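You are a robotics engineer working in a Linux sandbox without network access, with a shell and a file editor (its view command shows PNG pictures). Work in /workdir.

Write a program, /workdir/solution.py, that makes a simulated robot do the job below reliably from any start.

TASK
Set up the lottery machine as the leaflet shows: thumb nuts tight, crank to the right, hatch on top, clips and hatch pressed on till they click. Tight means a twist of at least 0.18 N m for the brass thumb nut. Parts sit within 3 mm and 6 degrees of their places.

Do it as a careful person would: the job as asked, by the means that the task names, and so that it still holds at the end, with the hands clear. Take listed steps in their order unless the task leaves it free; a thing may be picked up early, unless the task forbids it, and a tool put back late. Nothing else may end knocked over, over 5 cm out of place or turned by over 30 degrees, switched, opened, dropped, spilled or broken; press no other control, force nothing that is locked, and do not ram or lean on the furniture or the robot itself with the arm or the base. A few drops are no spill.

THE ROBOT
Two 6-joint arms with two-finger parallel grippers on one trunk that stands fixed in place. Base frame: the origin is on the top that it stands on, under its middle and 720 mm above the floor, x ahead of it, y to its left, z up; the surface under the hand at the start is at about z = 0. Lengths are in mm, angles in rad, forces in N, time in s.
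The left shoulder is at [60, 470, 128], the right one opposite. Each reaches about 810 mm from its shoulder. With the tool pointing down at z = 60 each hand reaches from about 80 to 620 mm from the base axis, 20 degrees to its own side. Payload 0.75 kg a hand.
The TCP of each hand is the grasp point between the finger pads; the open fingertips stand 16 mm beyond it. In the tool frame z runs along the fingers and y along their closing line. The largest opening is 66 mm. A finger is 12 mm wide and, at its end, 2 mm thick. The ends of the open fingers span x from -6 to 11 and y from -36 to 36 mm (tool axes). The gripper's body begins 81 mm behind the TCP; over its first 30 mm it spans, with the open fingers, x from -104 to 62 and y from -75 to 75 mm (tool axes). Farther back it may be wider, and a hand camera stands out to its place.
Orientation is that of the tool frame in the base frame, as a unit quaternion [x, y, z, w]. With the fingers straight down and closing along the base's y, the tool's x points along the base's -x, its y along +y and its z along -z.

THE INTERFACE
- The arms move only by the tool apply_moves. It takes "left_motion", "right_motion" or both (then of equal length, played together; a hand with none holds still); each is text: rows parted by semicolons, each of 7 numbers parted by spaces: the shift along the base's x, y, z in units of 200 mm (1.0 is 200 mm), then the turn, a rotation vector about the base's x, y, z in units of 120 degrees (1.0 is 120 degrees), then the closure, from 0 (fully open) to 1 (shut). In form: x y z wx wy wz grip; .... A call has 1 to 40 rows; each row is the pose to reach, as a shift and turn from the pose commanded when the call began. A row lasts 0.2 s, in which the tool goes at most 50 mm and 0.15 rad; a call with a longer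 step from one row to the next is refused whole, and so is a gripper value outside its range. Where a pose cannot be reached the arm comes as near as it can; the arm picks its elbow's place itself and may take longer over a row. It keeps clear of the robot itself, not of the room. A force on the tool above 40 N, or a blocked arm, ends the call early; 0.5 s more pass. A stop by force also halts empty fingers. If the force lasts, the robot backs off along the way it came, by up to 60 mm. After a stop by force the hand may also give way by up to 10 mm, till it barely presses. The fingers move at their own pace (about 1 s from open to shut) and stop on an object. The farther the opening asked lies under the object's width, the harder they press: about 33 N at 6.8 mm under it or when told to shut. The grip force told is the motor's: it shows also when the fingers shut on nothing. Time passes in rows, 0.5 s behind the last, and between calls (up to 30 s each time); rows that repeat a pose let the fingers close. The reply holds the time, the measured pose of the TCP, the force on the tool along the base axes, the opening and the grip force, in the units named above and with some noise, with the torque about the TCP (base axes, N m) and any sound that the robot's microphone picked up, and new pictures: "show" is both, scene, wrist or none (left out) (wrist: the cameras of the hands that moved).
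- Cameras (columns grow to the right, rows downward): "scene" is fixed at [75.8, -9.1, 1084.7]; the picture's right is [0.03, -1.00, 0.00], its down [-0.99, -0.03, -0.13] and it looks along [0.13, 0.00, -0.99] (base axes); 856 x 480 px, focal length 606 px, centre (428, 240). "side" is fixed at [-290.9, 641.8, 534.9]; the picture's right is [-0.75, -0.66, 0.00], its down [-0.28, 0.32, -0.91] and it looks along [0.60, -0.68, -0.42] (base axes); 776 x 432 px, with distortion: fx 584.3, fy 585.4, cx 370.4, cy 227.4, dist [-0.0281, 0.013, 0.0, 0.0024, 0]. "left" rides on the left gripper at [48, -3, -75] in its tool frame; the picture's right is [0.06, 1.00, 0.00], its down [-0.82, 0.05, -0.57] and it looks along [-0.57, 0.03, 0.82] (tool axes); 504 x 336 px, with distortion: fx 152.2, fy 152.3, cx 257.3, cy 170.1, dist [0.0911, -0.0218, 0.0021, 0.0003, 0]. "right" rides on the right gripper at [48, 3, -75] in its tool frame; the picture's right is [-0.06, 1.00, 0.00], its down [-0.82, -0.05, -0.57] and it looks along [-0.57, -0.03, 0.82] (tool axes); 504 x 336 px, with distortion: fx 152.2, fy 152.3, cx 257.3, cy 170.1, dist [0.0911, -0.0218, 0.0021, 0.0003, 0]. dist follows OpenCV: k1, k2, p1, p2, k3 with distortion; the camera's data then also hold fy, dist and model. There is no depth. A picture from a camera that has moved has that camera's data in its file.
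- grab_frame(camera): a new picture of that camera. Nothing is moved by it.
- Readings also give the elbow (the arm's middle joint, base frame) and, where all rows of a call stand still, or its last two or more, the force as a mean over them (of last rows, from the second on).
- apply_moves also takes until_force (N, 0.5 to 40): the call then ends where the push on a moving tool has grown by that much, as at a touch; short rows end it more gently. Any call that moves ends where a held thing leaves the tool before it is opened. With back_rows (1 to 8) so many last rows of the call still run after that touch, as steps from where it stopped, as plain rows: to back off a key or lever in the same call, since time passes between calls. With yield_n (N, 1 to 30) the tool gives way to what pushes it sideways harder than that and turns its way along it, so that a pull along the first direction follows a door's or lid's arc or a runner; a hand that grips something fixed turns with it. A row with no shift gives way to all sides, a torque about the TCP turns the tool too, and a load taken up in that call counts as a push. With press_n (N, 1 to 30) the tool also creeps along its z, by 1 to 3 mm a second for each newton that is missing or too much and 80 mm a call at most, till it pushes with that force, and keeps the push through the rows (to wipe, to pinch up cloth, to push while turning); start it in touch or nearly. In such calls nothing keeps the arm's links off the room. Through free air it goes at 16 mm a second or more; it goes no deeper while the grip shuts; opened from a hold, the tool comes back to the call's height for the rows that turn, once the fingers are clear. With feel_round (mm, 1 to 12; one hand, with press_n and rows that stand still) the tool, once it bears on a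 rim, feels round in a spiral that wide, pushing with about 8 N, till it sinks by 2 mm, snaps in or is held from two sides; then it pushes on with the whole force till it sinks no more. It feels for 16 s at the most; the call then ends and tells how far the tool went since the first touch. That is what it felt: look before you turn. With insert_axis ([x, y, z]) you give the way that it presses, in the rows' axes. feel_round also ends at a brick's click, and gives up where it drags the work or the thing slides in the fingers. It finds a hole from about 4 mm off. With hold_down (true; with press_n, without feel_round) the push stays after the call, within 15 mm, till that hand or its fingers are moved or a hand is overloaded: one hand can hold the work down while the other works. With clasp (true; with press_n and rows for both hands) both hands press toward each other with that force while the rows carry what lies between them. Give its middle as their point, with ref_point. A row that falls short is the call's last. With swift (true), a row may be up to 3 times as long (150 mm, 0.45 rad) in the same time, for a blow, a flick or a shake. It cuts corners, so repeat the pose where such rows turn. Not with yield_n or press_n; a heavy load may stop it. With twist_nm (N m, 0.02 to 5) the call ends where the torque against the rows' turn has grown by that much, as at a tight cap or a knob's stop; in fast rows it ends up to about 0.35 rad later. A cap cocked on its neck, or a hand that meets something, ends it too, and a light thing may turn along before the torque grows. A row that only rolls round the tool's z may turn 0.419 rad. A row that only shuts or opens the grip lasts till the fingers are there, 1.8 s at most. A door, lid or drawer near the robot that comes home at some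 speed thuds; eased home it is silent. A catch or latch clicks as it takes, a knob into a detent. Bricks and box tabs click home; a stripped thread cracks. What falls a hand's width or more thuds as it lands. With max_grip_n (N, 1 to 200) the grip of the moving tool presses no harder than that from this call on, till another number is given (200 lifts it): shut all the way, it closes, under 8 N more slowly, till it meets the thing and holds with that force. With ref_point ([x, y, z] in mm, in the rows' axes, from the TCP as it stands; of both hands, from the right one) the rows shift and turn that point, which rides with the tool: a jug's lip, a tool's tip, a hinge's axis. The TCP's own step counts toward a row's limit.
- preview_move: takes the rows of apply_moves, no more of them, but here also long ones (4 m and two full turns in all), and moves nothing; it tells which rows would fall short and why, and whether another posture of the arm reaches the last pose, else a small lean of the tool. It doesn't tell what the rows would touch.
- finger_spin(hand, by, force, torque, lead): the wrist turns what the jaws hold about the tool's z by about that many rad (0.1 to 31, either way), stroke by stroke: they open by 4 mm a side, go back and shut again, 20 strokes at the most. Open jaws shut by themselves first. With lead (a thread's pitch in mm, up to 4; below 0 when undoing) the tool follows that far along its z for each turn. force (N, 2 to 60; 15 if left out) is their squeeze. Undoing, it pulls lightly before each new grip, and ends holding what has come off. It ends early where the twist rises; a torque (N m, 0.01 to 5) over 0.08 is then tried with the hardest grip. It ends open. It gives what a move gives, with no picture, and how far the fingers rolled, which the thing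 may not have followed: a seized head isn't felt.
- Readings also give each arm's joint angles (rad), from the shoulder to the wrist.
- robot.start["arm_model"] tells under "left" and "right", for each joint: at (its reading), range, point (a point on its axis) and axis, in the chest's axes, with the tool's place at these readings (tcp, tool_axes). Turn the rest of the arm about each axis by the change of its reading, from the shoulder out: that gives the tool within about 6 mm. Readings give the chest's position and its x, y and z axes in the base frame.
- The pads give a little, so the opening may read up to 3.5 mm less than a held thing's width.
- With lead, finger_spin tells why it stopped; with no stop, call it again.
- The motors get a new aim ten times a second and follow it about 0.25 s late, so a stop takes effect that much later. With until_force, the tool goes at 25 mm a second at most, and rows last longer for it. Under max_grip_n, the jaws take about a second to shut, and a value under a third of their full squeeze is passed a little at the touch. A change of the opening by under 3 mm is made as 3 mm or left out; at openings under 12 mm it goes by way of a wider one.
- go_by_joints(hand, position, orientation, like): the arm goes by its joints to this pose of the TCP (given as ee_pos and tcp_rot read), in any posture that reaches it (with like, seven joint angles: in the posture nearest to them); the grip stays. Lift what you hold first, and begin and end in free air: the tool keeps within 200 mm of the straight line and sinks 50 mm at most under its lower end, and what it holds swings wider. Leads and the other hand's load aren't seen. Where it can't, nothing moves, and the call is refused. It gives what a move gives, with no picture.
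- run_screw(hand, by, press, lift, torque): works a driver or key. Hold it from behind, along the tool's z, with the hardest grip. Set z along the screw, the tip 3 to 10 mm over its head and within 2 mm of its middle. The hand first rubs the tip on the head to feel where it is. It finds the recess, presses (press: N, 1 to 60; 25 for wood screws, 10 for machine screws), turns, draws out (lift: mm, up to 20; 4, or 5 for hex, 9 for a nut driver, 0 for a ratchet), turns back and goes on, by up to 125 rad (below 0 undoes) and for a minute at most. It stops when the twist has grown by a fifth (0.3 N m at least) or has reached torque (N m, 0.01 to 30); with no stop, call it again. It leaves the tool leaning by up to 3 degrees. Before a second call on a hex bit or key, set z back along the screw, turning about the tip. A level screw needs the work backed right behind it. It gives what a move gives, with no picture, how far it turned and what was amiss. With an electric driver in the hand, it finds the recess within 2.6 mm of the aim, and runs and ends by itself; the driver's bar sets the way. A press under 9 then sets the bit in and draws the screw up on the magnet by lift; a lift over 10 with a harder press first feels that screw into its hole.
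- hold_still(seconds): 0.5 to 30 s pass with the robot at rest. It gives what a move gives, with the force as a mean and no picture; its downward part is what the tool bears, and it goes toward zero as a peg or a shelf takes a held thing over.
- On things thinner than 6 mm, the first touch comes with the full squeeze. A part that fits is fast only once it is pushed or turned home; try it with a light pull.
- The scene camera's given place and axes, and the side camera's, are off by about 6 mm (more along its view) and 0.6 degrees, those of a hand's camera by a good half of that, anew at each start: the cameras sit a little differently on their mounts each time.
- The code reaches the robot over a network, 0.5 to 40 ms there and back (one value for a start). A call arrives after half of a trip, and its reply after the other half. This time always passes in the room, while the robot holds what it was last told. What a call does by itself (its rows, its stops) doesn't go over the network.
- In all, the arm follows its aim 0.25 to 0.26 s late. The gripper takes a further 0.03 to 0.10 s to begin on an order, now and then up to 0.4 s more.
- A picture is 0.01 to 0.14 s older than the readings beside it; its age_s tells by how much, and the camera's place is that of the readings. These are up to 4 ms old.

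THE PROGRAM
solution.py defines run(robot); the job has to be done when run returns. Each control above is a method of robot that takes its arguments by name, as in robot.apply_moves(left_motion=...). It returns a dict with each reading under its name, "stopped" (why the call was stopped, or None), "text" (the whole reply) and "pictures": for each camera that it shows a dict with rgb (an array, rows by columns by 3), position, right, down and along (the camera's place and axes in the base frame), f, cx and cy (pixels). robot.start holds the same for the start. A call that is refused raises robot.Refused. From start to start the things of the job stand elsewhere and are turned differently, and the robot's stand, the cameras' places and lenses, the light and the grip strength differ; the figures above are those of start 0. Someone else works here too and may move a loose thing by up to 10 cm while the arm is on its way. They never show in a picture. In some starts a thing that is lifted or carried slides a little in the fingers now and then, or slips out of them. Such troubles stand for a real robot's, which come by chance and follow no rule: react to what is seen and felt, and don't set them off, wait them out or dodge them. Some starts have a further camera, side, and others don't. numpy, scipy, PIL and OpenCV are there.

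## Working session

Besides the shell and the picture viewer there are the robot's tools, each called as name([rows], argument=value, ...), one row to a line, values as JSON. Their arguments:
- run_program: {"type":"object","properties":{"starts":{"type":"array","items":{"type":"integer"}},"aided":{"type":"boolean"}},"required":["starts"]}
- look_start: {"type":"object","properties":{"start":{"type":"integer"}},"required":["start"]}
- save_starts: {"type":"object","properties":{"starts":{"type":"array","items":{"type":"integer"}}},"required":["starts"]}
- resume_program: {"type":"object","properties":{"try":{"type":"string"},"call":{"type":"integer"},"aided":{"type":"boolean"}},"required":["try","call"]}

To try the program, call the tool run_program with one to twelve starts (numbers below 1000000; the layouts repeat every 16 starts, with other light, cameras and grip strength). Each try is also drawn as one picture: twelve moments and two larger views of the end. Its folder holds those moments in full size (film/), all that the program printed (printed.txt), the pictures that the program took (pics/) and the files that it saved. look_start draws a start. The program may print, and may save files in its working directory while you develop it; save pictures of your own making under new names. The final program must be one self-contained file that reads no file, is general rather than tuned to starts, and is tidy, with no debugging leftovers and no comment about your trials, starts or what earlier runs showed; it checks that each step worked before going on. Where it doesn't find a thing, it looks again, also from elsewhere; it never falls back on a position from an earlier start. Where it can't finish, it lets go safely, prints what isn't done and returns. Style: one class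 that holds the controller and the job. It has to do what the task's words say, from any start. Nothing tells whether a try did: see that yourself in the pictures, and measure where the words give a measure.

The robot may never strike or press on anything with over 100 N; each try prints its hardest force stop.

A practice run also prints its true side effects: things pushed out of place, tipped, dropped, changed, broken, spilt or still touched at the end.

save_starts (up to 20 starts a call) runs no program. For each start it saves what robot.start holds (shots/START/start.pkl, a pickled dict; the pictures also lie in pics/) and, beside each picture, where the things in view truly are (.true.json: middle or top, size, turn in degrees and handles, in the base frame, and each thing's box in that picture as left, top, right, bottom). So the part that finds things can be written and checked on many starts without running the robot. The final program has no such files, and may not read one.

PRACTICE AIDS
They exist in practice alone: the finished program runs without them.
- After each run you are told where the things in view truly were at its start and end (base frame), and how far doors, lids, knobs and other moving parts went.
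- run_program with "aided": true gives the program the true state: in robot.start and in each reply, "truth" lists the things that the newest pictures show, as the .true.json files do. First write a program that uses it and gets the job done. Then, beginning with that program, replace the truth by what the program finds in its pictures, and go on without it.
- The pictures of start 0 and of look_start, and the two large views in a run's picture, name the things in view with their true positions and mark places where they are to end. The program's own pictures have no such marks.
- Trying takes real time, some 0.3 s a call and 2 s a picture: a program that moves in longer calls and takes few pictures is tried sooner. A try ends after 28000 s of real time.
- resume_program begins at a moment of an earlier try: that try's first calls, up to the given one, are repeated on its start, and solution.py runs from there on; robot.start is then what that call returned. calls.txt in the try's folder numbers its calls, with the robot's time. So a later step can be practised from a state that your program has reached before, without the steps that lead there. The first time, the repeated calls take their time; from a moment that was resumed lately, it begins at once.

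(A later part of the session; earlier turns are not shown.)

```bash
cd /workdir; cat src/d_arm.py src/e_kit.py src/f_motion.py
```

```text
# ---------------------------------------------------------------- an arm's chain
UPPER, FORE, HAND = 305.85, 300., 199.75
LINKS = (('z', 0), ('y', UPPER), ('y', 0), ('z', FORE), ('y', 0), ('z', HAND))
LOWEST, HIGHEST = np.array([[-2.6, -1.4, .35, -2.2, .4, -2.93], [2.6, 1.3, 2.8, 2.2, 2.12, 2.93]])
STIFFNESS = np.array([90, 240, 215, 40, 42, 10.])           # N m for a radian between command and joint
SLACK = np.array([4.5, 4.7, 3.2, 1.2, .6, 3.8]) * 1e-3      # how far friction holds an unloaded joint off its command
LEVER = np.array([500, 500, 400, 200, 200, 110.])           # about how far a radian of each joint moves the hand
CAMERAS = dict(left=pose((48, -2.86, -74.6), [[.06, -.8166, -.5742], [.9982, .0485, .035], [-.0006, -.5753, .818]]),
               right=pose((48, 2.86, -74.6), [[-.0587, -.8165, -.5744], [.9983, -.0478, -.0341], [.0004, -.5754, .8179]]))


def chain(shoulder, q):
    """The frames of the six joints and, last, of the tool."""
    T, frames = pose(shoulder), []
    for (axis, length), angle in zip(LINKS, np.degrees(q)):
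        frames.append(T @ turn(axis, angle))
        T = frames[-1] @ shift(z=length)
    return frames + [T]


def solve(shoulder, T):
    """The joint angles for a pose of the tool, or None where it is too far off."""
    x, y, z = T[:3, 3] - HAND * T[:3, 2] - shoulder
    bend = (x * x + y * y + z * z - UPPER ** 2 - FORE ** 2) / (2 * UPPER * FORE)
    if abs(bend) > 1:
        return None
    waist, elbow = np.arctan2(y, x), np.arccos(bend)
    lean = np.arctan2(np.hypot(x, y), z) - np.arctan2(FORE * np.sin(elbow), UPPER + FORE * bend)
    M = (turn('y', -np.degrees(lean + elbow)) @ turn('z', -np.degrees(waist)) @ T)[:3, :3]
    return np.array([waist, lean, elbow, np.arctan2(M[1, 2], M[0, 2]), np.arccos(np.clip(M[2, 2], -1, 1)),
                     np.arctan2(M[2, 1], -M[2, 0])])


def jacobian(shoulder, q, point):
    """Shift of a point of the hand (rows 0 to 2) and its turn (3 to 5) for a radian of each joint."""
    frames = chain(shoulder, q)
    axes = np.array([T[:3, 'xyz'.index(axis)] for T, (axis, _) in zip(frames, LINKS)])
    return np.c_[np.cross(axes, point - np.array([T[:3, 3] for T in frames[:6]])), axes].T


def sag(q):
    """How far the arm's weight turns each joint from its command."""
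    frames, moment, torques = chain(np.zeros(3), q), np.zeros(3), np.zeros(6)
    for j, weight in ((4, (0, 0, .41)), (3, (0, 0, 0)), (2, (0, 0, 1.72)), (1, (.85, 0, 4.7))):
        moment += np.cross(frames[j][:3, :3] @ weight, (0, 0, -1))
        torques[j] = moment @ frames[j][:3, 'xyz'.index(LINKS[j][0])]
    return torques / STIFFNESS


def between(A, B, t):
    """The pose a share t of the straight way from A to B."""
    return pose(A[:3, 3] + t * (B - A)[:3, 3], (screw(np.r_[0, 0, 0, t * rotvec(B @ inv(A))]) @ A)[:3, :3])


# ---------------------------------------------------------------- what is known of each kind of part
def kind(shape, turns, grips=(), lift=0, key=(0, 0, 0), stop=0.):
    """turns: how many turns about z look alike. grips: point, closing line and width, the usual one first.

    lift: how far the part has to rise to come free of its seat. key: the point that meets the seat first.
    stop: how far above its place it comes to rest until it is pressed or turned."""
    alike = [turn('z', 360 * k / turns) for k in range(turns)]
    return SimpleNamespace(shape=shape, alike=alike, rests=resting_poses(shape, alike)[:None if grips else 1],
                           grips=grips, lift=lift, key=np.array(key, float), stop=stop)


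KINDS = dict(
    plinth=kind(plinth_shape(), 1),
    leaflet=kind(leaflet_shape(), 1),
    holder=kind(box_shape(12, 9, 22), 2),
    upright=kind(upright_shape(), 1, [((-28, 0, 112), 'y', 35.4), ((-28, 0, 85), 'x', 13.8)], 20, (18, 0, 0)),
    nut=kind(nut_shape(), 24, [((0, 0, 12), 'y', 26)], 12, stop=7.),
    dish=kind(dish_shape(), 2, [((0, 0, 16), 'y', 52), ((0, 0, 8), 'y', 52), ((0, 0, 11), 'z', 22)], 7),
    drum=kind(drum_shape(), 1, [((0, y, 70 + z), 'x', 52) for z, y in ngon(50, 8)], 18, (0, 0, 70)),
    clip=kind(clip_shape(), 2, [((0, 0, 14), 'y', 45), ((0, 0, 9), 'y', 45), ((0, 0, 12), 'x', 18)], 6),
    hatch=kind(hatch_shape(), 24, [((0, 0, 22), 'y', 17.6), ((0, 0, 9), 'y', 42)], 7),
    sign=kind(sign_shape(), 2, [((0, 0, 125), 'y', 8), ((0, 0, 80), 'x', 13.6)], 24),
    bell=kind(bell_shape(), 24, [((0, 0, 68), 'y', 14.2)], 7))

# What stands on the table, in the order in which it is looked for: the plainest first.
KIT = 'plinth leaflet drum dish hatch nut nut bell upright upright sign clip clip'.split()
LOOKOUTS = [(x, side * y) for x, y in ((330, 100), (330, 300), (120, 250), (150, 80)) for side in (1, -1)]

# The leaflet's steps: each part's place in the plinth's frame (x to the right, y to the back).
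STEPS = (('upright', flat(-68, 40, TOP, 180)), ('upright', flat(68, 40, TOP, 0)),
         ('nut', shift(-86, 40, TOP + 8)), ('nut', flat(86, 40, TOP + 8, 180)),
         ('dish', shift(0, -58, TOP)), ('drum', shift(0, 40, TOP + 42)),
         ('clip', flat(-40, 40, TOP + 119, 180)), ('clip', shift(40, 40, TOP + 119)),
         ('hatch', shift(0, 40, TOP + 175)), ('sign', shift(-90, -54, TOP)), ('bell', shift(86, -54, TOP)))

BIAS = dict(clip=shift(.6))                                 # the clips have to miss the drum's hubs

# The axle is not quite round: the drum stays upright only if it is left leaning a little on the slots' back.
WEDGED = shift(0, 3, 68) @ turn('x', -1.2) @ shift(z=-70)

# How far a pose is expected to be off: of a thing that stands, and of one in the hand (about the pads).
STANDING, IN_HAND = spread(3, 3, 1, .3, .3, 1), spread(2.5, .7, 2.5, .7, 3, .7)

BOARD = 8.                                                  # the thickness of the parts' boards
BACK = 45.                                                  # from how far back the hand comes up to a grip
SWING = 22                                                  # how far the hand can roll either way beside an upright
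FIXTURES = [(column_shape((52, 0, 700)), HERE)] + [
    (column_shape((112, 0, 25), (68, 25, 170)), shift(60, y)) for y in (-470, 470)]


@lru_cache(None)
def grips(name, spare):
    """The tool's poses in a part's frame, with their widths, that keep the rest of the hand off the part.

    The spare ones, some of them shallow, are for a part that has fallen over."""
    part, found = KINDS[name], []
    for point, line, width in part.grips[:None if spare else 1]:
        across = shift(*point) @ dict(x=turn('z', 90), y=HERE, z=turn('x', 90))[line]
        for flip in (0, 180)[:1 + (len(part.alike) == 1 or line == 'z')]:
            for tilt in range(-180, 180, 15) if spare else range(-130, 131, 10):
                grip = across @ turn('z', flip) @ turn('y', tilt) @ DOWN @ shift(*-PAD)
                if gap_between(hand_shape(min(OPEN, width + 12)), grip, part.shape, HERE, 5) > 4:
                    found += [(grip @ shift(z=-short), width) for short in (0, 4)[:1 + spare]]
    return found


def steady(shape, rest):
    """Whether a shape that is set down in this resting pose will stay so."""
    corners, middle = put(rest, shape.corners), put(rest, shape.centroid)
    feet = corners[corners[:, 2] < .5, :2]
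    sides = ConvexHull(np.vstack([feet + d for d in ngon(.1, 3)])).equations
    return -(sides[:, :2] @ middle[:2] + sides[:, 2]).max() > .12 * middle[2]


def new_thing(name, T=None):
    """place: where on the plinth a part has been set. tumbled: whether it may lie any way up."""
    return SimpleNamespace(kind=name, shape=KINDS[name].shape, T=T, place=None, tumbled=False)


def as_text(rows):
    return ';'.join(' '.join(f'{x:.6f}' for x in row) for row in rows)


def need(condition, trouble):
    if not condition:
        raise RuntimeError(trouble)
    return condition


class Job:
    """Controls both arms and sets up the machine."""

    def __init__(self, robot):
        self.robot, self.reply = robot, robot.start
        self.rng = np.random.default_rng(1)
        self.things = [new_thing(name) for name in KIT]
        self.plinth, self.drum = (self.things[KIT.index(name)] for name in ('plinth', 'drum'))
        self.spots, self.tried, self.clicked = [], [], False
        self.arms = [self.new_arm('left', 470), self.new_arm('right', -470)]

    # ------------------------------------------------------------ moving
    def new_arm(self, name, y):
        """The true joints are the read ones plus zero, and turn about base; shoulder is the base as read."""
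        U, _, V = np.linalg.svd(CAMERAS[name][:3, :3])
        arm = SimpleNamespace(name=name, side=np.sign(y), shoulder=np.array([60., y, 128]), zero=np.zeros(6),
                              mount=pose(CAMERAS[name][:3, 3], U @ V), width=OPEN, slack=SLACK.copy(),
                              doubt=np.diag(np.r_[np.zeros(6), .4 * SLACK] ** 2), held=None, hold=None, span=0.)
        v = new_view(self.robot.start['pictures'][name])
        arm.base, arm.lens = arm.shoulder.copy(), SimpleNamespace(size=v.size, f=v.f, c=v.c, dist=v.dist)
        self.guess_command(arm)
        return arm

    def partner(self, arm):
        return self.arms[arm is self.arms[0]]

    def read(self, arm, what):
        return np.array(self.reply[f'{arm.name}_{what}'], float)

    def read_pose(self, arm):
        return pose(self.read(arm, 'ee_pos'), Rotation.from_quat(self.read(arm, 'tcp_rot')).as_matrix())

    def joints(self, arm):
        T = self.read_pose(arm)
        while (q := solve(arm.shoulder, T)) is None:
            T[:3, 3] -= unit(T[:3, 3] - HAND * T[:3, 2] - arm.shoulder)
        return q + arm.zero

    def tool(self, arm, q=None):
        return chain(arm.base, self.joints(arm) if q is None else q)[-1]

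    def reach(self, arm, T, spare=0.):
        """The true joint angles for this pose of the tool, or None."""
        q = solve(arm.base, T)
        if q is not None and (q - arm.zero > LOWEST + spare).all() and (q - arm.zero < HIGHEST - spare).all():
            return q

    def send(self, arm, commands, **options):
        """Plays commanded joint angles as rows, cut to the allowed size. Tells whether all of them were played."""
        poses = [arm.command]
        for q in commands:
            A, B = poses[-1], chain(arm.shoulder, q - arm.zero)[-1]
            n = int(max(norm((B - A)[:3, 3]) / 48, norm(rotvec(B @ inv(A))) / .145)) + 1
            poses += [between(A, B, (k + 1) / n) for k in range(n)]
        poses = poses[1:] or poses
        while poses:
            rows = []
            while len(rows) < min(40, len(poses)) and norm(rotvec(poses[len(rows)] @ inv(arm.command))) < 2.8:
                rows.append((poses[len(rows)], arm.width))
            if not self.play(arm, rows, **options):
                return False
            poses = poses[len(rows):]
        return True

    def row(self, arm, T, width=OPEN):
        return np.r_[(T - arm.command)[:3, 3] / 200, rotvec(T @ inv(arm.command)) / np.radians(120), 1 - width / OPEN]

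    def play(self, arm, rows, **options):
        """One call, whose rows are pairs of a commanded pose and an opening."""
        text = as_text([self.row(arm, *row) for row in rows])
        self.reply = self.robot.apply_moves(**{f'{arm.name}_motion': text}, **options)
        arm.command, arm.width = rows[-1]
        self.clicked |= 'snap' in self.reply['text']
        if self.reply['stopped'] or 'out of reach' in self.reply['text']:
            self.guess_command(arm)
            return False
        return True

    def glide(self, arm, path, free=True, **options):
        """Moves through true joint angles, a row each, leading each joint by what its friction takes."""
        start = self.joints(arm)
        ways = np.clip(np.diff([start] + list(path), axis=0) * LEVER / .25, -1, 1)
        far = norm((path[-1] - start) * LEVER)
        self.doubt_command(arm, .2 + .003 * far, .03 + .0005 * far)
        sags = [sag(q) for q in path]
        commands = [q - low + (arm.slack + .28 * np.abs(low)) * way for q, low, way in zip(path, sags, ways)]
        done = self.send(arm, commands + commands[-1:] + [path[-1] - sags[-1]], **options)
        if done and free:
            self.learn(arm, path[-1], ways[-1])
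        return done

    def learn(self, arm, q, way):
        """A Kalman step: what a move in free air fell short by tells the true command and the joints' friction."""
        T = self.tool(arm, q)
        J = jacobian(arm.base, q, T[:3, 3])
        to_joints = np.linalg.inv(np.r_[J[:3], T[:3, :3].T @ J[3:]])
        moved = np.abs(way) > .9
        H = np.c_[-to_joints, np.diag(way)][moved]
        noise = (.5 * to_joints[:, :3] @ to_joints[:, :3].T + 4e-6 * np.eye(6))[moved][:, moved]
        gain = arm.doubt @ H.T @ np.linalg.inv(H @ arm.doubt @ H.T + noise)
        x = gain @ np.clip(q - self.joints(arm), -.04, .04)[moved]
        arm.doubt -= gain @ H @ arm.doubt
        arm.command = pose(x[:3]) @ arm.command @ screw(np.r_[0, 0, 0, x[3:6]])
        arm.slack = np.clip(arm.slack + x[6:], 0, 2.5 * SLACK)

    def doubt_command(self, arm, mm, degrees):
        arm.doubt[:6, :6] += np.diag(spread(*[mm] * 3, *[degrees] * 3) ** 2)

    def guess_command(self, arm):
        q = self.joints(arm)
        arm.command = chain(arm.shoulder, q - sag(q) - arm.zero)[-1]
        self.doubt_command(arm, 5, 1)

    def straight(self, arm, goal, pace=12., **options):
        """Moves the tool straight to a pose, at pace mm a row."""
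        start = self.tool(arm)
        n = int(max(norm((goal - start)[:3, 3]), 200 * norm(rotvec(goal @ inv(start)))) / pace) + 1
        path = [solve(arm.base, between(start, goal, (k + 1) / n)) for k in range(n)]
        return all(q is not None for q in path) and self.glide(arm, path, **options)

    def miss(self, arm, goal, points):
        """How far points that ride with the tool are from where the goal would put them."""
        return norm(put(self.tool(arm), points) - put(goal, points)).max()

    def settle(self, arm, goal, points=(PAD,), within=.6, tries=4):
        for _ in range(tries):
            if self.miss(arm, goal, points) < within:
                return True
            self.straight(arm, goal)
        return self.miss(arm, goal, points) < within

    def set_fingers(self, arm, width, **options):
        arm.width = float(np.clip(width, 0, OPEN))
        self.send(arm, [], **options)
        return self.read(arm, 'grip_width')

    # ------------------------------------------------------------ keeping clear
    def obstacles(self, *but):
        return [(t.shape, t.T) for t in self.things
                if t.T is not None and not any(t is other for other in but + tuple(arm.held for arm in self.arms))]

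    def links(self, arm, q, width):
        frames = chain(arm.base, q)
        return [(hand_shape(round(float(width))), frames[6]), (LIMB, frames[3])]

    def surroundings(self, arm, *but):
        other = self.partner(arm)
        return self.obstacles(*but) + FIXTURES + self.links(other, self.joints(other), OPEN)

    def room(self, movers, others, limit, floor=BOARD):
        """The least room that the movers have to the floor and the others, or the limit where that is less."""
        for shape, T in movers:
            limit = min(limit, lowest(shape, T) - floor)
            for other in others:
                limit = gap_between(shape, T, *other, limit)
        return limit

    def movers(self, arm, q):
        links = self.links(arm, q, arm.span if arm.held else arm.width)
        return links + ([(arm.held.shape, links[0][1] @ arm.hold)] if arm.held else [])

    def way_out(self, arm, q, others, margin, spare=.02):
        """The shortest straight way from a tight spot into free air, in steps of 10 mm; only q where there is none."""
        T, room = self.tool(arm, q), self.room(self.movers(arm, q), others, margin)
        axes = (HERE if self.plinth.T is None else self.plinth.T)[:3, :3]
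        directions = [(0, 0, 1), -T[:3, 2]] + [unit(axes @ (*d, up)) for up in (2, 1, .2) for d in ngon(1, 8)]
        ways = [(np.array(d), [q], room) for d in directions]
        while room < margin and ways and len(ways[0][1]) < 15:
            d, way, before = ways.pop(0)
            step = self.reach(arm, pose(10 * len(way) * d) @ T, spare)
            now = -np.inf if step is None else self.room(self.movers(arm, step), others, margin)
            if now >= margin:
                return way + [step]
            if now > min(before, 12) - 1:
                ways.append((d, way + [step], max(before, now)))
        return [q]

    def route(self, arm, start, goal, others, margin):
        """Corners of a free way in joint space, found by growing a tree from each end."""
        ends = [(q, min(margin, self.room(self.movers(arm, q), others, margin) - 1.5)) for q in (start, goal)]

        def free(q):
            need = min([margin] + [room + .12 * max(0, norm((q - end) * LEVER) - 6) for end, room in ends])
            return self.room(self.movers(arm, q), others, need) >= need

        def clear(a, b):
            steps = np.linspace(a, b, int(norm((b - a) * LEVER) / 18) + 3)[1:]
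            return all(free(steps[k]) for k in np.argsort([f'{k:08b}'[::-1] for k in range(len(steps))]))

        trees = [[[start]], [[goal]]]
        way = [start, goal] if clear(start, goal) else None
        for k in range(600):
            if way:
                break
            mine, theirs = trees[k % 2], trees[1 - k % 2]
            branch = mine[self.rng.integers(len(mine))]
            q = branch[-1] + self.rng.normal(size=6) * self.rng.uniform(10, 70) / LEVER
            q[1] -= self.rng.uniform(0, .3)
            q = np.clip(q, LOWEST + .05 + arm.zero, HIGHEST - .05 + arm.zero)
            if clear(branch[-1], q):
                mine.append(branch + [q])
                for other in sorted(theirs, key=lambda b: self.tool(arm, b[-1])[2, 3])[-2:] + theirs[:1]:
                    if not way and clear(q, other[-1]):
                        way = (mine[-1] + other[::-1])[::1 - 2 * (k % 2)]
        k = 0
        while way and k < len(way) - 2:
            if clear(way[k], way[k + 2]):
                del way[k + 1]
            else:
                k += 1
        return way

    def travel(self, arm, goal, margin=22., pace=36.):
        """Goes to true joint angles round whatever is in the way, easing off at each corner."""
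        others = self.surroundings(arm)
        for margin in (margin, margin / 2):
            path, approach = (self.way_out(arm, q, others, margin * .7) for q in (self.joints(arm), goal))
            way = self.route(arm, path[-1], approach[-1], others, margin)
            if way:
                break
        else:
            return False
        for a, b in zip(way, way[1:]):
            length = max(norm((b - a) * LEVER), 300 * norm(b[3:] - a[3:]))
            n = int(length / pace) + 3
            speed = np.minimum(np.minimum(np.arange(1, n + 1), np.arange(n, 0, -1)) / 2.5, 1)
            path += list(a + np.outer(np.cumsum(speed) / speed.sum(), b - a))
        return self.glide(arm, path[1:] + approach[-2::-1])

    def park(self, arm):
        goal = self.reach(arm, shift(330, arm.side * 560, 300) @ DOWN)
        return norm((goal - self.joints(arm)) * LEVER) < 40 or self.travel(arm, goal)
```

```bash
cd /workdir; cat src/g_sight.py src/h_plan.py
```

```text
    # ------------------------------------------------------------ looking with the hands
    def look(self, arm):
        """A picture of the hand's camera, placed by the arm's calibration."""
        self.send(arm, [], show='wrist')
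        v = new_view(self.reply['pictures'][arm.name])
        v.q, v.width = self.joints(arm), float(self.read(arm, 'grip_width'))
        self.place_camera(arm, v)
        return v

    def place_camera(self, arm, v):
        v.tool = self.tool(arm, v.q)
        v.T = v.tool @ arm.mount
        v.robot = [(hand_shape(round(v.width), False), v.tool)]
        v.load = [(arm.held.shape, v.tool @ arm.hold)] if arm.held else []

    def overview(self):
        v = new_view(self.robot.grab_frame(camera='scene')['pictures']['scene'])
        v.robot = FIXTURES[1:]
        for arm in self.arms:
            q = self.joints(arm)
            v.robot += self.movers(arm, q) + [(UPPER_ARM, chain(arm.base, q)[1])]
        return v

    def in_front(self, v, thing, T):
        """What may hide the thing in this view, were it at T."""
        eye, end = v.T[:3, 3], put(T, thing.shape.middle)
        line = np.linspace(eye, end, 50)
        return [(s, B) for s, B in v.robot + v.load + self.obstacles(thing)
                if norm(line - put(B, s.middle)).min() < s.radius + thing.shape.radius]

    def find_mount(self, arm, views):
        """Where the camera sits on the hand, from the fingers' outlines in some of its pictures."""
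        v = new_view(self.reply['pictures'][arm.name])
        v.tone, v.T = np.mean([view.tone for view in views], 0), arm.mount
        fits = [fit(v, finger_outline(OPEN), HERE, [], v.T, spread(3, 3, 5, .25, .25, .25), self.rng) for _ in range(3)]
        best = max(fits, key=lambda f: f.score)
        if best.score > .4:
            arm.mount = inv(best.T) @ arm.mount
        return best.score > .4

    def viewpoints(self, arm, count):
        """Well spread postures from which the hand's camera sees the plinth."""
        others, found = self.surroundings(arm), []
        middle = put(self.plinth.T, (0, 0, TOP))
        azimuth = np.degrees(np.arctan2(*(middle - arm.base)[1::-1]))
        for _ in range(3000):
            lean, tilt, spin, ahead, far = self.rng.uniform((-80, 0, -130, 10, 110), (80, 45, 130, 70, 170))
            T = pose(middle) @ turn('z', azimuth + lean) @ turn('y', -tilt) @ turn('z', spin - lean) @ DOWN
            q = self.reach(arm, T @ shift(-ahead, 0, -far), .15)
            if q is not None and self.room(self.links(arm, q, OPEN), others, 45) >= 45:
                found.append(q)
            if len(found) == 60:
                break
        found, chosen = np.array(found), [int(np.argmin([abs(q[3]) + abs(q[5]) for q in found]))]
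        while len(chosen) < count:
            gaps = norm((found[:, None] - found[chosen]) * (3, 2, 1.5, 2, 1.5, .8))
            chosen.append(int(gaps.min(1).argmax()))
        return sorted(found[chosen], key=lambda q: q[5] * arm.side)

    def fit_plinth(self, arm, v, sigma, tries):
        """Keeps with the view the best fit of the plinth in it, as the plinth's pose in the camera's frame."""
        self.place_camera(arm, v)
        others = self.in_front(v, self.plinth, self.plinth.T)
        for rng in [self.rng] * tries or [None]:
            f = fit(v, self.plinth.shape, self.plinth.T, others, v.T, sigma, rng)
            f = fit(v, self.plinth.shape, f.T, others, f.T, spread(9, 9, 9, 3, 3, 3), reaches=(1.5, 1.5))
            if f.score > v.score:
                v.score, v.plinth = f.score, inv(v.T) @ f.T
                v.weights = np.linalg.cholesky(np.linalg.inv(np.linalg.inv(f.H + np.eye(6) * 1e-3) * .25 +
                                                             np.diag(spread(.2, .2, .2, .06, .06, .06) ** 2))).T

    def solve_arm(self, arm, views, mount):
        """Fits the joints' zeros, the base and the mount to the views. Gives each view's misfit."""
        sigma = np.r_[np.radians([3, 1, 1, 3, 2, 2]), 20, 20, 2, spread(.4, .4, .4, .25, .25, .25)]
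        read = [v.q - arm.zero for v in views]

        def misfits(x):
            zero, base, change = np.split(x * sigma, [6, 9])
            return np.array([v.weights @ unscrew(inv(chain(arm.shoulder + base, q + zero)[-1] @ mount @ screw(change)
                                                     @ v.plinth) @ self.plinth.T) for v, q in zip(views, read)])

        def cost(x):
            r = misfits(x)
            return np.r_[(r / (1 + (r ** 2).sum(1, keepdims=True) / 30) ** .4).ravel(), x]

        x = least_squares(lambda x: np.r_[misfits(x).ravel() / 5, x], np.zeros(15), loss='soft_l1', max_nfev=20).x
        x = least_squares(cost, x, max_nfev=30).x
        arm.zero, base, change = np.split(x * sigma, [6, 9])
        arm.base, arm.mount = arm.shoulder + base, mount @ screw(change)
        for v, q in zip(views, read):
            v.q = q + arm.zero
        return norm(misfits(x))

    def calibrate(self, arm):
        """Learns how the arm truly stands to its readings, from views of the plinth."""
        views, mount = [], None
        for count in (7, 4, 4):
            for q in self.viewpoints(arm, count):
                if self.travel(arm, q, 40):
                    views.append(self.look(arm))
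                    views[-1].score = -1
            if mount is None and self.find_mount(arm, views):
                mount = arm.mount
            if mount is None:
                continue
            for sigma, tries in ((spread(9, 9, 7, 3, 3, 3), 2), (spread(3, 3, 3, 1, 1, 1), 1), (spread(2, 2, 2, .5, .5, .5), 0)):
                for v in views:
                    self.fit_plinth(arm, v, sigma, tries)
                    v.distances = None
                misfits = self.solve_arm(arm, views, mount)
            if sum(m < 6 and v.score > .25 for m, v in zip(misfits, views)) >= 6:
                return True
        return False

    def best_fit(self, v, thing, T, others, pivot, sigma, good):
        """A plain fit, or where that is not good, the best of some searches."""
        best = fit(v, thing.shape, T, others, pivot, sigma)
        for widen in (1, 1.5, 2.5):
            if best.score < good:
                f = fit(v, thing.shape, T, others, pivot, sigma * np.where(sigma > spread(2, 2, 2, .9, .9, .9), widen, 1), self.rng)
                best = f if f.score > best.score + .02 else best
        return best

    def see_machine(self, v):
        """Corrects the pose of the plinth, and with it of all that is set on it."""
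        level = flat(*self.plinth.T[:2, 3], 0, yaw_of(self.plinth.T))
        f = self.best_fit(v, self.plinth, level, self.in_front(v, self.plinth, level), level, STANDING, .45)
        if f.count > 30 and f.score > .3:
            self.move_machine(f.T)
        return f

    def move_machine(self, T):
        for thing in self.things:
            if thing.place is not None:
                thing.T = T @ inv(self.plinth.T) @ thing.T
        self.plinth.T = T

    def see_held(self, arm, v):
        """Corrects where the held part sits in the hand."""
        pad = v.tool @ shift(*PAD)
        f = self.best_fit(v, arm.held, v.tool @ arm.hold, v.robot, pad, IN_HAND, .5)
        if f.score < .4:
            slid = [fit(v, arm.held.shape, v.tool @ arm.hold, v.robot, pad, spread(6, .7, 6, 2, 20, 2), self.rng) for _ in range(4)]
            f = max([f] + [g for g in slid if g.score > f.score + .05], key=lambda g: g.score)
        if f.score > .25:
            arm.hold = inv(v.tool) @ f.T
            v.load = [(arm.held.shape, f.T)]
        return f

    def see_part(self, v, part, sigma):
        """Corrects the pose of a part on the machine. Tells whether it was seen."""
        pivot = part.T @ shift(*KINDS[part.kind].key)
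        f = self.best_fit(v, part, part.T, self.in_front(v, part, part.T), pivot, sigma, .55)
        if f.score > .3:
            part.T = f.T
        return f.score > .3

    def in_slots(self):
        """The drum's pose as far as it is turned, with its axle where it has to lie."""
        axle = self.plinth.T @ self.drum.place @ shift(z=70)
        T = inv(axle) @ self.drum.T
        return axle @ turn('x', np.degrees(np.arctan2(T[2, 1], T[2, 2]))) @ shift(z=-70)

    def see_drum(self, v):
        """Corrects how far the drum has turned in its slots. Tells whether it was seen there."""
        self.drum.T = self.in_slots()
        return self.see_part(v, self.drum, spread(1.5, 1.2, .5, 8, .3, .4))

    def see_seat(self, v, name):
        f = self.see_machine(v)
        need(self.see_drum(v) if name == 'hatch' else f.score > .3 and f.count > 30, 'the machine is not where it was')

    # ------------------------------------------------------------ finding the things
    def on_plinth(self, point):
        return self.plinth.T is not None and (np.abs(put(inv(self.plinth.T), point)[:2]) < (120, 95)).all()

    def refine(self, v, maps, thing, T, loose):
        """Fits a thing that lies about at T, level on the table, a board or the plinth, or else leaning."""
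        shape, eye, middle = thing.shape, v.T[:3, 3], put(T, thing.shape.centroid)
        up = max((put(A, rest[2, :3]) for rest in KINDS[thing.kind].rests for A in KINDS[thing.kind].alike), key=T[2, :3].dot)
        level = pose(middle) @ screw(np.r_[0, 0, 0, rotation_onto(T[:3, :3] @ up, (0, 0, 1))]) @ pose(-middle) @ T
        part, others, fits = bool(KINDS[thing.kind].grips), self.in_front(v, thing, T), []
        for floor in (shape.low[2],) if not part else (TOP, TOP + 8) if self.on_plinth(middle) else (BOARD, 0):
            along = pose((eye - middle) * (floor - lowest(shape, level)) / (eye - middle)[2])
            fits.append(fit(v, shape, along @ level, others, along @ pose(middle), spread(loose, loose, .7, .3, .3, 6), self.rng))
        best = max(fits, key=lambda f: f.score)
        for start in (best.T, T) if part and best.score < .7 else ():
            f = fit(v, shape, start, others, pose(put(start, shape.centroid)), spread(3, 3, 3, 9, 9, 4), self.rng)
            best = f if f.score > max(best.score, max(f.score for f in fits) + .07) else best
        ways = [fit(v, shape, best.T @ A, others, best.T, STANDING / 10, reaches=(1.5,)) for A in (HERE, turn('z', 180))]
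        if len(KINDS[thing.kind].alike) == 1 and np.diff([(f.score - .3) * f.count for f in ways]) > 3.5:
            best = ways[1]
        best.cover = match(v, maps, shape, best.T)[0]
        best.quality = min(best.score, .8) * min(best.cover + .1, .8) * (best.count > 12)
        return best

    def find(self, v, maps, thing, near, within):
        """Searches a view for a thing; gives its best fit, or None."""
        kind = KINDS[thing.kind]
        model = SimpleNamespace(shape=thing.shape, alike=kind.alike)
        pixels, best = blobs(v, maps, thing.shape, near, within, 16), None
        for rests in (kind.rests[:1], kind.rests[1:]):
            tried, candidates = [], guesses(v, maps, model, rests, pixels)
            for score, T in candidates:
                if score < max(.2, .7 * candidates[0][0]) or len(tried) > 6 or tried and best.quality > .5:
                    break
                if not any(self.alike(thing, T, other, 8, 20) for other in tried):
                    tried.append(T)
                    f = self.refine(v, maps, thing, T, 2 + thing.shape.radius / 25)
                    best = f if not best or f.quality > best.quality else best
            if best and best.quality > (.55 if thing.tumbled else SURE):
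                break
        return best

    def alike(self, thing, A, B, mm, degrees):
        """Whether the thing looks about the same at these two poses."""
        turns = KINDS[thing.kind].alike
        angle = tilt_of(inv(A) @ B) if len(turns) > 2 else np.degrees(min(norm(rotvec(inv(A) @ B @ t)) for t in turns))
        return angle < degrees and norm(put(A - B, thing.shape.centroid)) < mm

    def spot(self, v, thing, within=150, least=FOUND, slack=0):
        """Looks for a thing where it was, then round about, and notes a change of over slack mm. Gives the fit's quality."""
        maps, known = unexplained(v, self.obstacles(thing)), thing.T is not None
        best = self.refine(v, maps, thing, thing.T, 5) if known else None
        if not best or best.quality < (.55 if thing.tumbled else SURE):
            f = self.find(v, maps, thing, *((put(thing.T, thing.shape.centroid), within) if known else ((250, 0), 700)))
            best = f if f and (not best or f.quality > best.quality + .05 and f.quality > least) else best
        if not best or best.quality < FOUND:
            return 0.
        if not (known and self.alike(thing, thing.T, best.T, slack, slack)):
            if thing is self.plinth:
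                self.move_machine(flat(*best.T[:2, 3], 0, yaw_of(best.T)))
            else:
                thing.T = best.T
        return best.quality

    def review(self):
        """Looks from above for whatever is missing or has been moved. Gives the things that were seen."""
        v, seen = self.overview(), []
        for thing in list(self.things):
            if thing.place is None and thing.kind in KIT and not any(thing is arm.held for arm in self.arms):
                hidden = thing.T is not None and np.mean([hides(s, put(inv(T) @ thing.T, thing.shape.skin), put(inv(T), v.T[:3, 3]))
                                                          for s, T in v.robot], 1).sum() > .25
                if not hidden and self.spot(v, thing, 300 if thing.tumbled else 150, .38, 10):
                    seen.append(thing)
        return seen

    def look_around(self, things):
        """Searches for things with the hands' cameras, from above where they were and then all over the table."""
        best = {id(thing): 0. for thing in things}
        for x, y in [thing.T[:2, 3] for thing in things if thing.T is not None] + LOOKOUTS:
            arm = self.arms[int(y < 0)]
            wanted = [thing for thing in things if best[id(thing)] < SURE]
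            if not wanted:
                break
            self.park(self.partner(arm))
            azimuth = np.degrees(np.arctan2(y - arm.base[1], x - arm.base[0]))
            postures = [self.reach(arm, flat(x, y, z, azimuth) @ shift(-back) @ DOWN, .05) for z in (220, 290) for back in (0, 60)]
            q = next((q for q in postures if q is not None and self.room(self.movers(arm, q), self.surroundings(arm), 30) >= 30), None)
            if q is not None and self.travel(arm, q, 30):
                v = self.look(arm)
                for thing in wanted:
                    best[id(thing)] = max(best[id(thing)], self.spot(v, thing, 700, max(FOUND, best[id(thing)])))
        for arm in self.arms:
            self.park(arm)
        return all(best.values())

    # ------------------------------------------------------------ choosing a grip
    def strain(self, arm, q):
        """Grows as a posture nears the ends of the joints or the stretched arm."""
        _, _, elbow, roll, pitch, spin = q - arm.zero
        return float((np.maximum(0, [.9 - elbow, abs(roll) - 1.3, .8 - pitch, pitch - 1.9, abs(spin) - 2.6]) ** 2).sum() * 8)

    def stance(self, arm, part, T, grip, width, rise, turns=None):
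        """The best way for the arm to have the part in this grip at T (or a pose that looks alike), or None.

        The hand has to come and go along its fingers, and to rise with the part."""
        options = []
        for alike in turns or KINDS[part.kind].alike:
            tool = T @ alike @ grip
            if tool[2, 2] < -.25:
                stops = [tool, tool @ shift(z=-20), tool @ shift(z=-BACK), shift(z=rise / 2) @ tool, shift(z=rise) @ tool]
                joints = [self.reach(arm, stop, .03) for stop in stops]
                if all(q is not None for q in joints):
                    cost = max(self.strain(arm, q) for q in joints) + .02 * abs(joints[0][5])
                    options.append((cost, alike, tool, joints))
        best, others, floor = None, self.obstacles(part) + FIXTURES, np.clip(lowest(part.shape, T), 0, BOARD)
        for cost, alike, tool, joints in sorted(options, key=lambda o: o[0]):
            if best and cost > best.cost:
                break
            room = 9.
            for q in joints:
                if room > 1.5:
                    room = self.room(self.links(arm, q, min(OPEN, width + 12)), others, room, floor - 1)
            aloof = self.room([(hand_shape(OPEN, False), shift(z=50) @ tool)], FIXTURES, 35) if room > 1.5 else 0
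            cost += ((9 - room) / 4) ** 2 + ((35 - aloof) / 8) ** 2
            if room > 1.5 and (not best or cost < best.cost):
                best = SimpleNamespace(arm=arm, grip=grip, width=width, turn=alike, tool=tool, cost=cost)
        return best

    def allowed(self, stance):
        """Near its own base the robot is asked whether it would go there."""
        arm = stance.arm
        if norm((stance.tool[:3, 3] - arm.base)[:2]) > 300:
            return True
        inward = pose(4 * unit((arm.base - stance.tool[:3, 3]) * (1, 1, 0)))
        stops = [self.reach(arm, inward @ stance.tool @ shift(z=-back)) for back in (BACK, 0)]
        if any(q is None for q in stops):
            return False
        poses = [chain(arm.shoulder, q - sag(q) - arm.zero)[-1] for q in stops]
        rows = [self.row(arm, T) for T in [shift(z=120) @ poses[0]] + poses]
        return 'body' not in self.robot.preview_move(**{f'{arm.name}_motion': as_text(rows)})['text']

    def blur(self, stance, part, place, host):
        """How uncertain (mm) a picture from just above the place leaves the held part's foot against its host."""
        arm, rise = stance.arm, shift(z=KINDS[part.kind].lift + 3)
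        v = SimpleNamespace(**vars(arm.lens), T=rise @ stance.tool @ arm.mount)
        hand, load = (hand_shape(round(stance.width), False), rise @ stance.tool), rise @ stance.tool @ inv(stance.grip)
        key, total = put(place, KINDS[part.kind].key), 0.
        pad = rise @ stance.tool @ shift(*PAD)
        for shape, T, others, pivot, sigma in ((part.shape, load, [hand], pad, IN_HAND),
                                               (host.shape, host.T, [hand, (part.shape, load)], host.T, STANDING)):
            lines = visible_edges(v, shape, T, others)
            J = slopes(v, lines, pivot) * np.sqrt(lines.weight)[:, None]
            doubt = np.linalg.inv(J.T @ J + np.diag(sigma ** -2.))
            across = inv(pivot)[:3, :2].T
            A = np.c_[across, np.cross(put(inv(pivot), key), across)]
            total += np.trace(A @ doubt @ A.T)
        return np.sqrt(total)

    def placing(self, arm, part, place, grip, width):
        """A nut has to go on with the fingers straight down and the hand's flat side to the upright."""
        if part.kind != 'nut':
            return self.stance(arm, part, place, grip, width, KINDS[part.kind].lift + 12)
        if tilt_of(grip) > 173 and len(self.swing(arm, place)) > 28:
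            return self.stance(arm, part, place, grip, width, 24, [turn('z', -yaw_of(grip @ DOWN))])

    def placings(self, part, place, spare=False):
        """The stances in which either arm can set the part in its place, with their costs."""
        found, host = [], self.drum if part.kind == 'hatch' else self.plinth
        for arm in self.arms:
            for grip, width in grips(part.kind, spare):
                stance = self.placing(arm, part, place, grip, width)
                if stance:
                    lean, blur = 180 - tilt_of(stance.tool), self.blur(stance, part, place, host)
                    stance.cost += (lean / 35) ** 2 + (blur / .6) ** 2
                    stance.cost += 8 * (not self.has_way(part, stance, KINDS[part.kind].lift + 12))
                    stance.cost += 2.5 * sum(tried is arm and abs(lean - 180 + tilt) < 15 for tried, tilt in self.tried)
                    found.append(stance)
        return sorted(found, key=lambda s: s.cost)

    def picking(self, part, stance, T=None):
        return self.stance(stance.arm, part, part.T if T is None else T, stance.grip, stance.width, 30)

    def has_way(self, part, stance, rise):
        """Whether the part can be carried between free air and so far above this stance."""
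        arm = SimpleNamespace(**{**vars(stance.arm), 'held': part, 'hold': inv(stance.grip), 'span': stance.width})
        others = self.obstacles(part) + FIXTURES
        way = self.way_out(arm, self.reach(arm, shift(z=rise) @ stance.tool), others, 15, .08)
        return self.room(self.movers(arm, way[-1]), others, 15) >= 15

    def direct(self, part, placings, T=None, limit=14.):
        """The cheapest of the placings whose grip can also be taken where the part is, or None."""
        pairs = [(s.cost + pick.cost, s, pick) for s in placings if (pick := self.picking(part, s, T))]
        for cost, stance, pick in sorted(pairs, key=lambda p: p[0]):
            if cost < limit and self.allowed(pick) and self.allowed(stance):
                return stance

    def landings(self, part, rest):
        """Free poses in which the part can be set down to rest so: where the largest parts have stood."""
        others = self.obstacles(part) + FIXTURES
        centred = shift(*-put(rest, part.shape.centroid)[:2]) @ rest
        yaws = range(0, 360 // len(KINDS[part.kind].alike) if tilt_of(rest) < 1 else 360, 20)
        poses = [flat(*spot, yaw) @ centred for _, spot in sorted(self.spots)[-5:] for yaw in yaws]
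        return (T for T in self.rng.permutation(poses) if self.room([(part.shape, T)], others, 10, -20) >= 10)

    def stopover(self, part, holds, rest, placings=None):
        """A good stance, in one of these holds, to set the part down in such a rest; from there one of the placings has to work."""
        found = []
        for T in self.landings(part, rest):
            for hold in holds:
                stance = self.picking(part, hold, T)
                if stance and self.allowed(stance):
                    if placings is None or self.direct(part, placings[:14], T):
                        stance.cost += hold.cost + ((180 - tilt_of(stance.tool)) / 45) ** 2 + 8 * (not self.has_way(part, stance, 30))
                        found.append(stance)
                    break
            if sum(s.cost < 5 for s in found) == 5 or len(found) == 15:
                break
        return min(found, key=lambda s: s.cost, default=None)

    def holds_on(self, part, spare):
        """The stances in which either arm can take the part as it lies, the easiest first."""
        found = [self.stance(arm, part, part.T, grip, width, 30) for arm in self.arms for grip, width in grips(part.kind, spare)]
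        for stance in filter(None, found):
            stance.cost += ((180 - tilt_of(stance.tool)) / 45) ** 2
        return [s for s in sorted(filter(None, found), key=lambda s: s.cost)[:60] if self.allowed(s)]

    def steady_rests(self, part):
        return sorted((rest for rest in KINDS[part.kind].rests if steady(part.shape, rest)), key=tilt_of)

    def plan(self, parts, place):
        """The part to take next and the stance to bring it to, and whether that is its place or a stopover."""
        placings = self.placings(parts[0], place)
        for part in parts:
            if stance := self.direct(part, placings):
                return part, stance, True
        for spare in (False, True):
            for part in parts:
                holds, rests = self.holds_on(part, spare), self.steady_rests(part)
                if tilt_of(rests[0]) < 1 and (stance := self.stopover(part, holds, rests[0], placings)):
                    return part, stance, False
        placings = self.placings(part, place, True)
        if stance := self.direct(part, placings, limit=np.inf):
            return part, stance, True
        for rest in rests:
            better = tilt_of(rest) < tilt_of(part.T) - 30
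            if stance := self.stopover(part, holds, rest, None if better else placings):
                return part, stance, False
        need(False, f'there is no way to bring the {part.kind} to its place')
```

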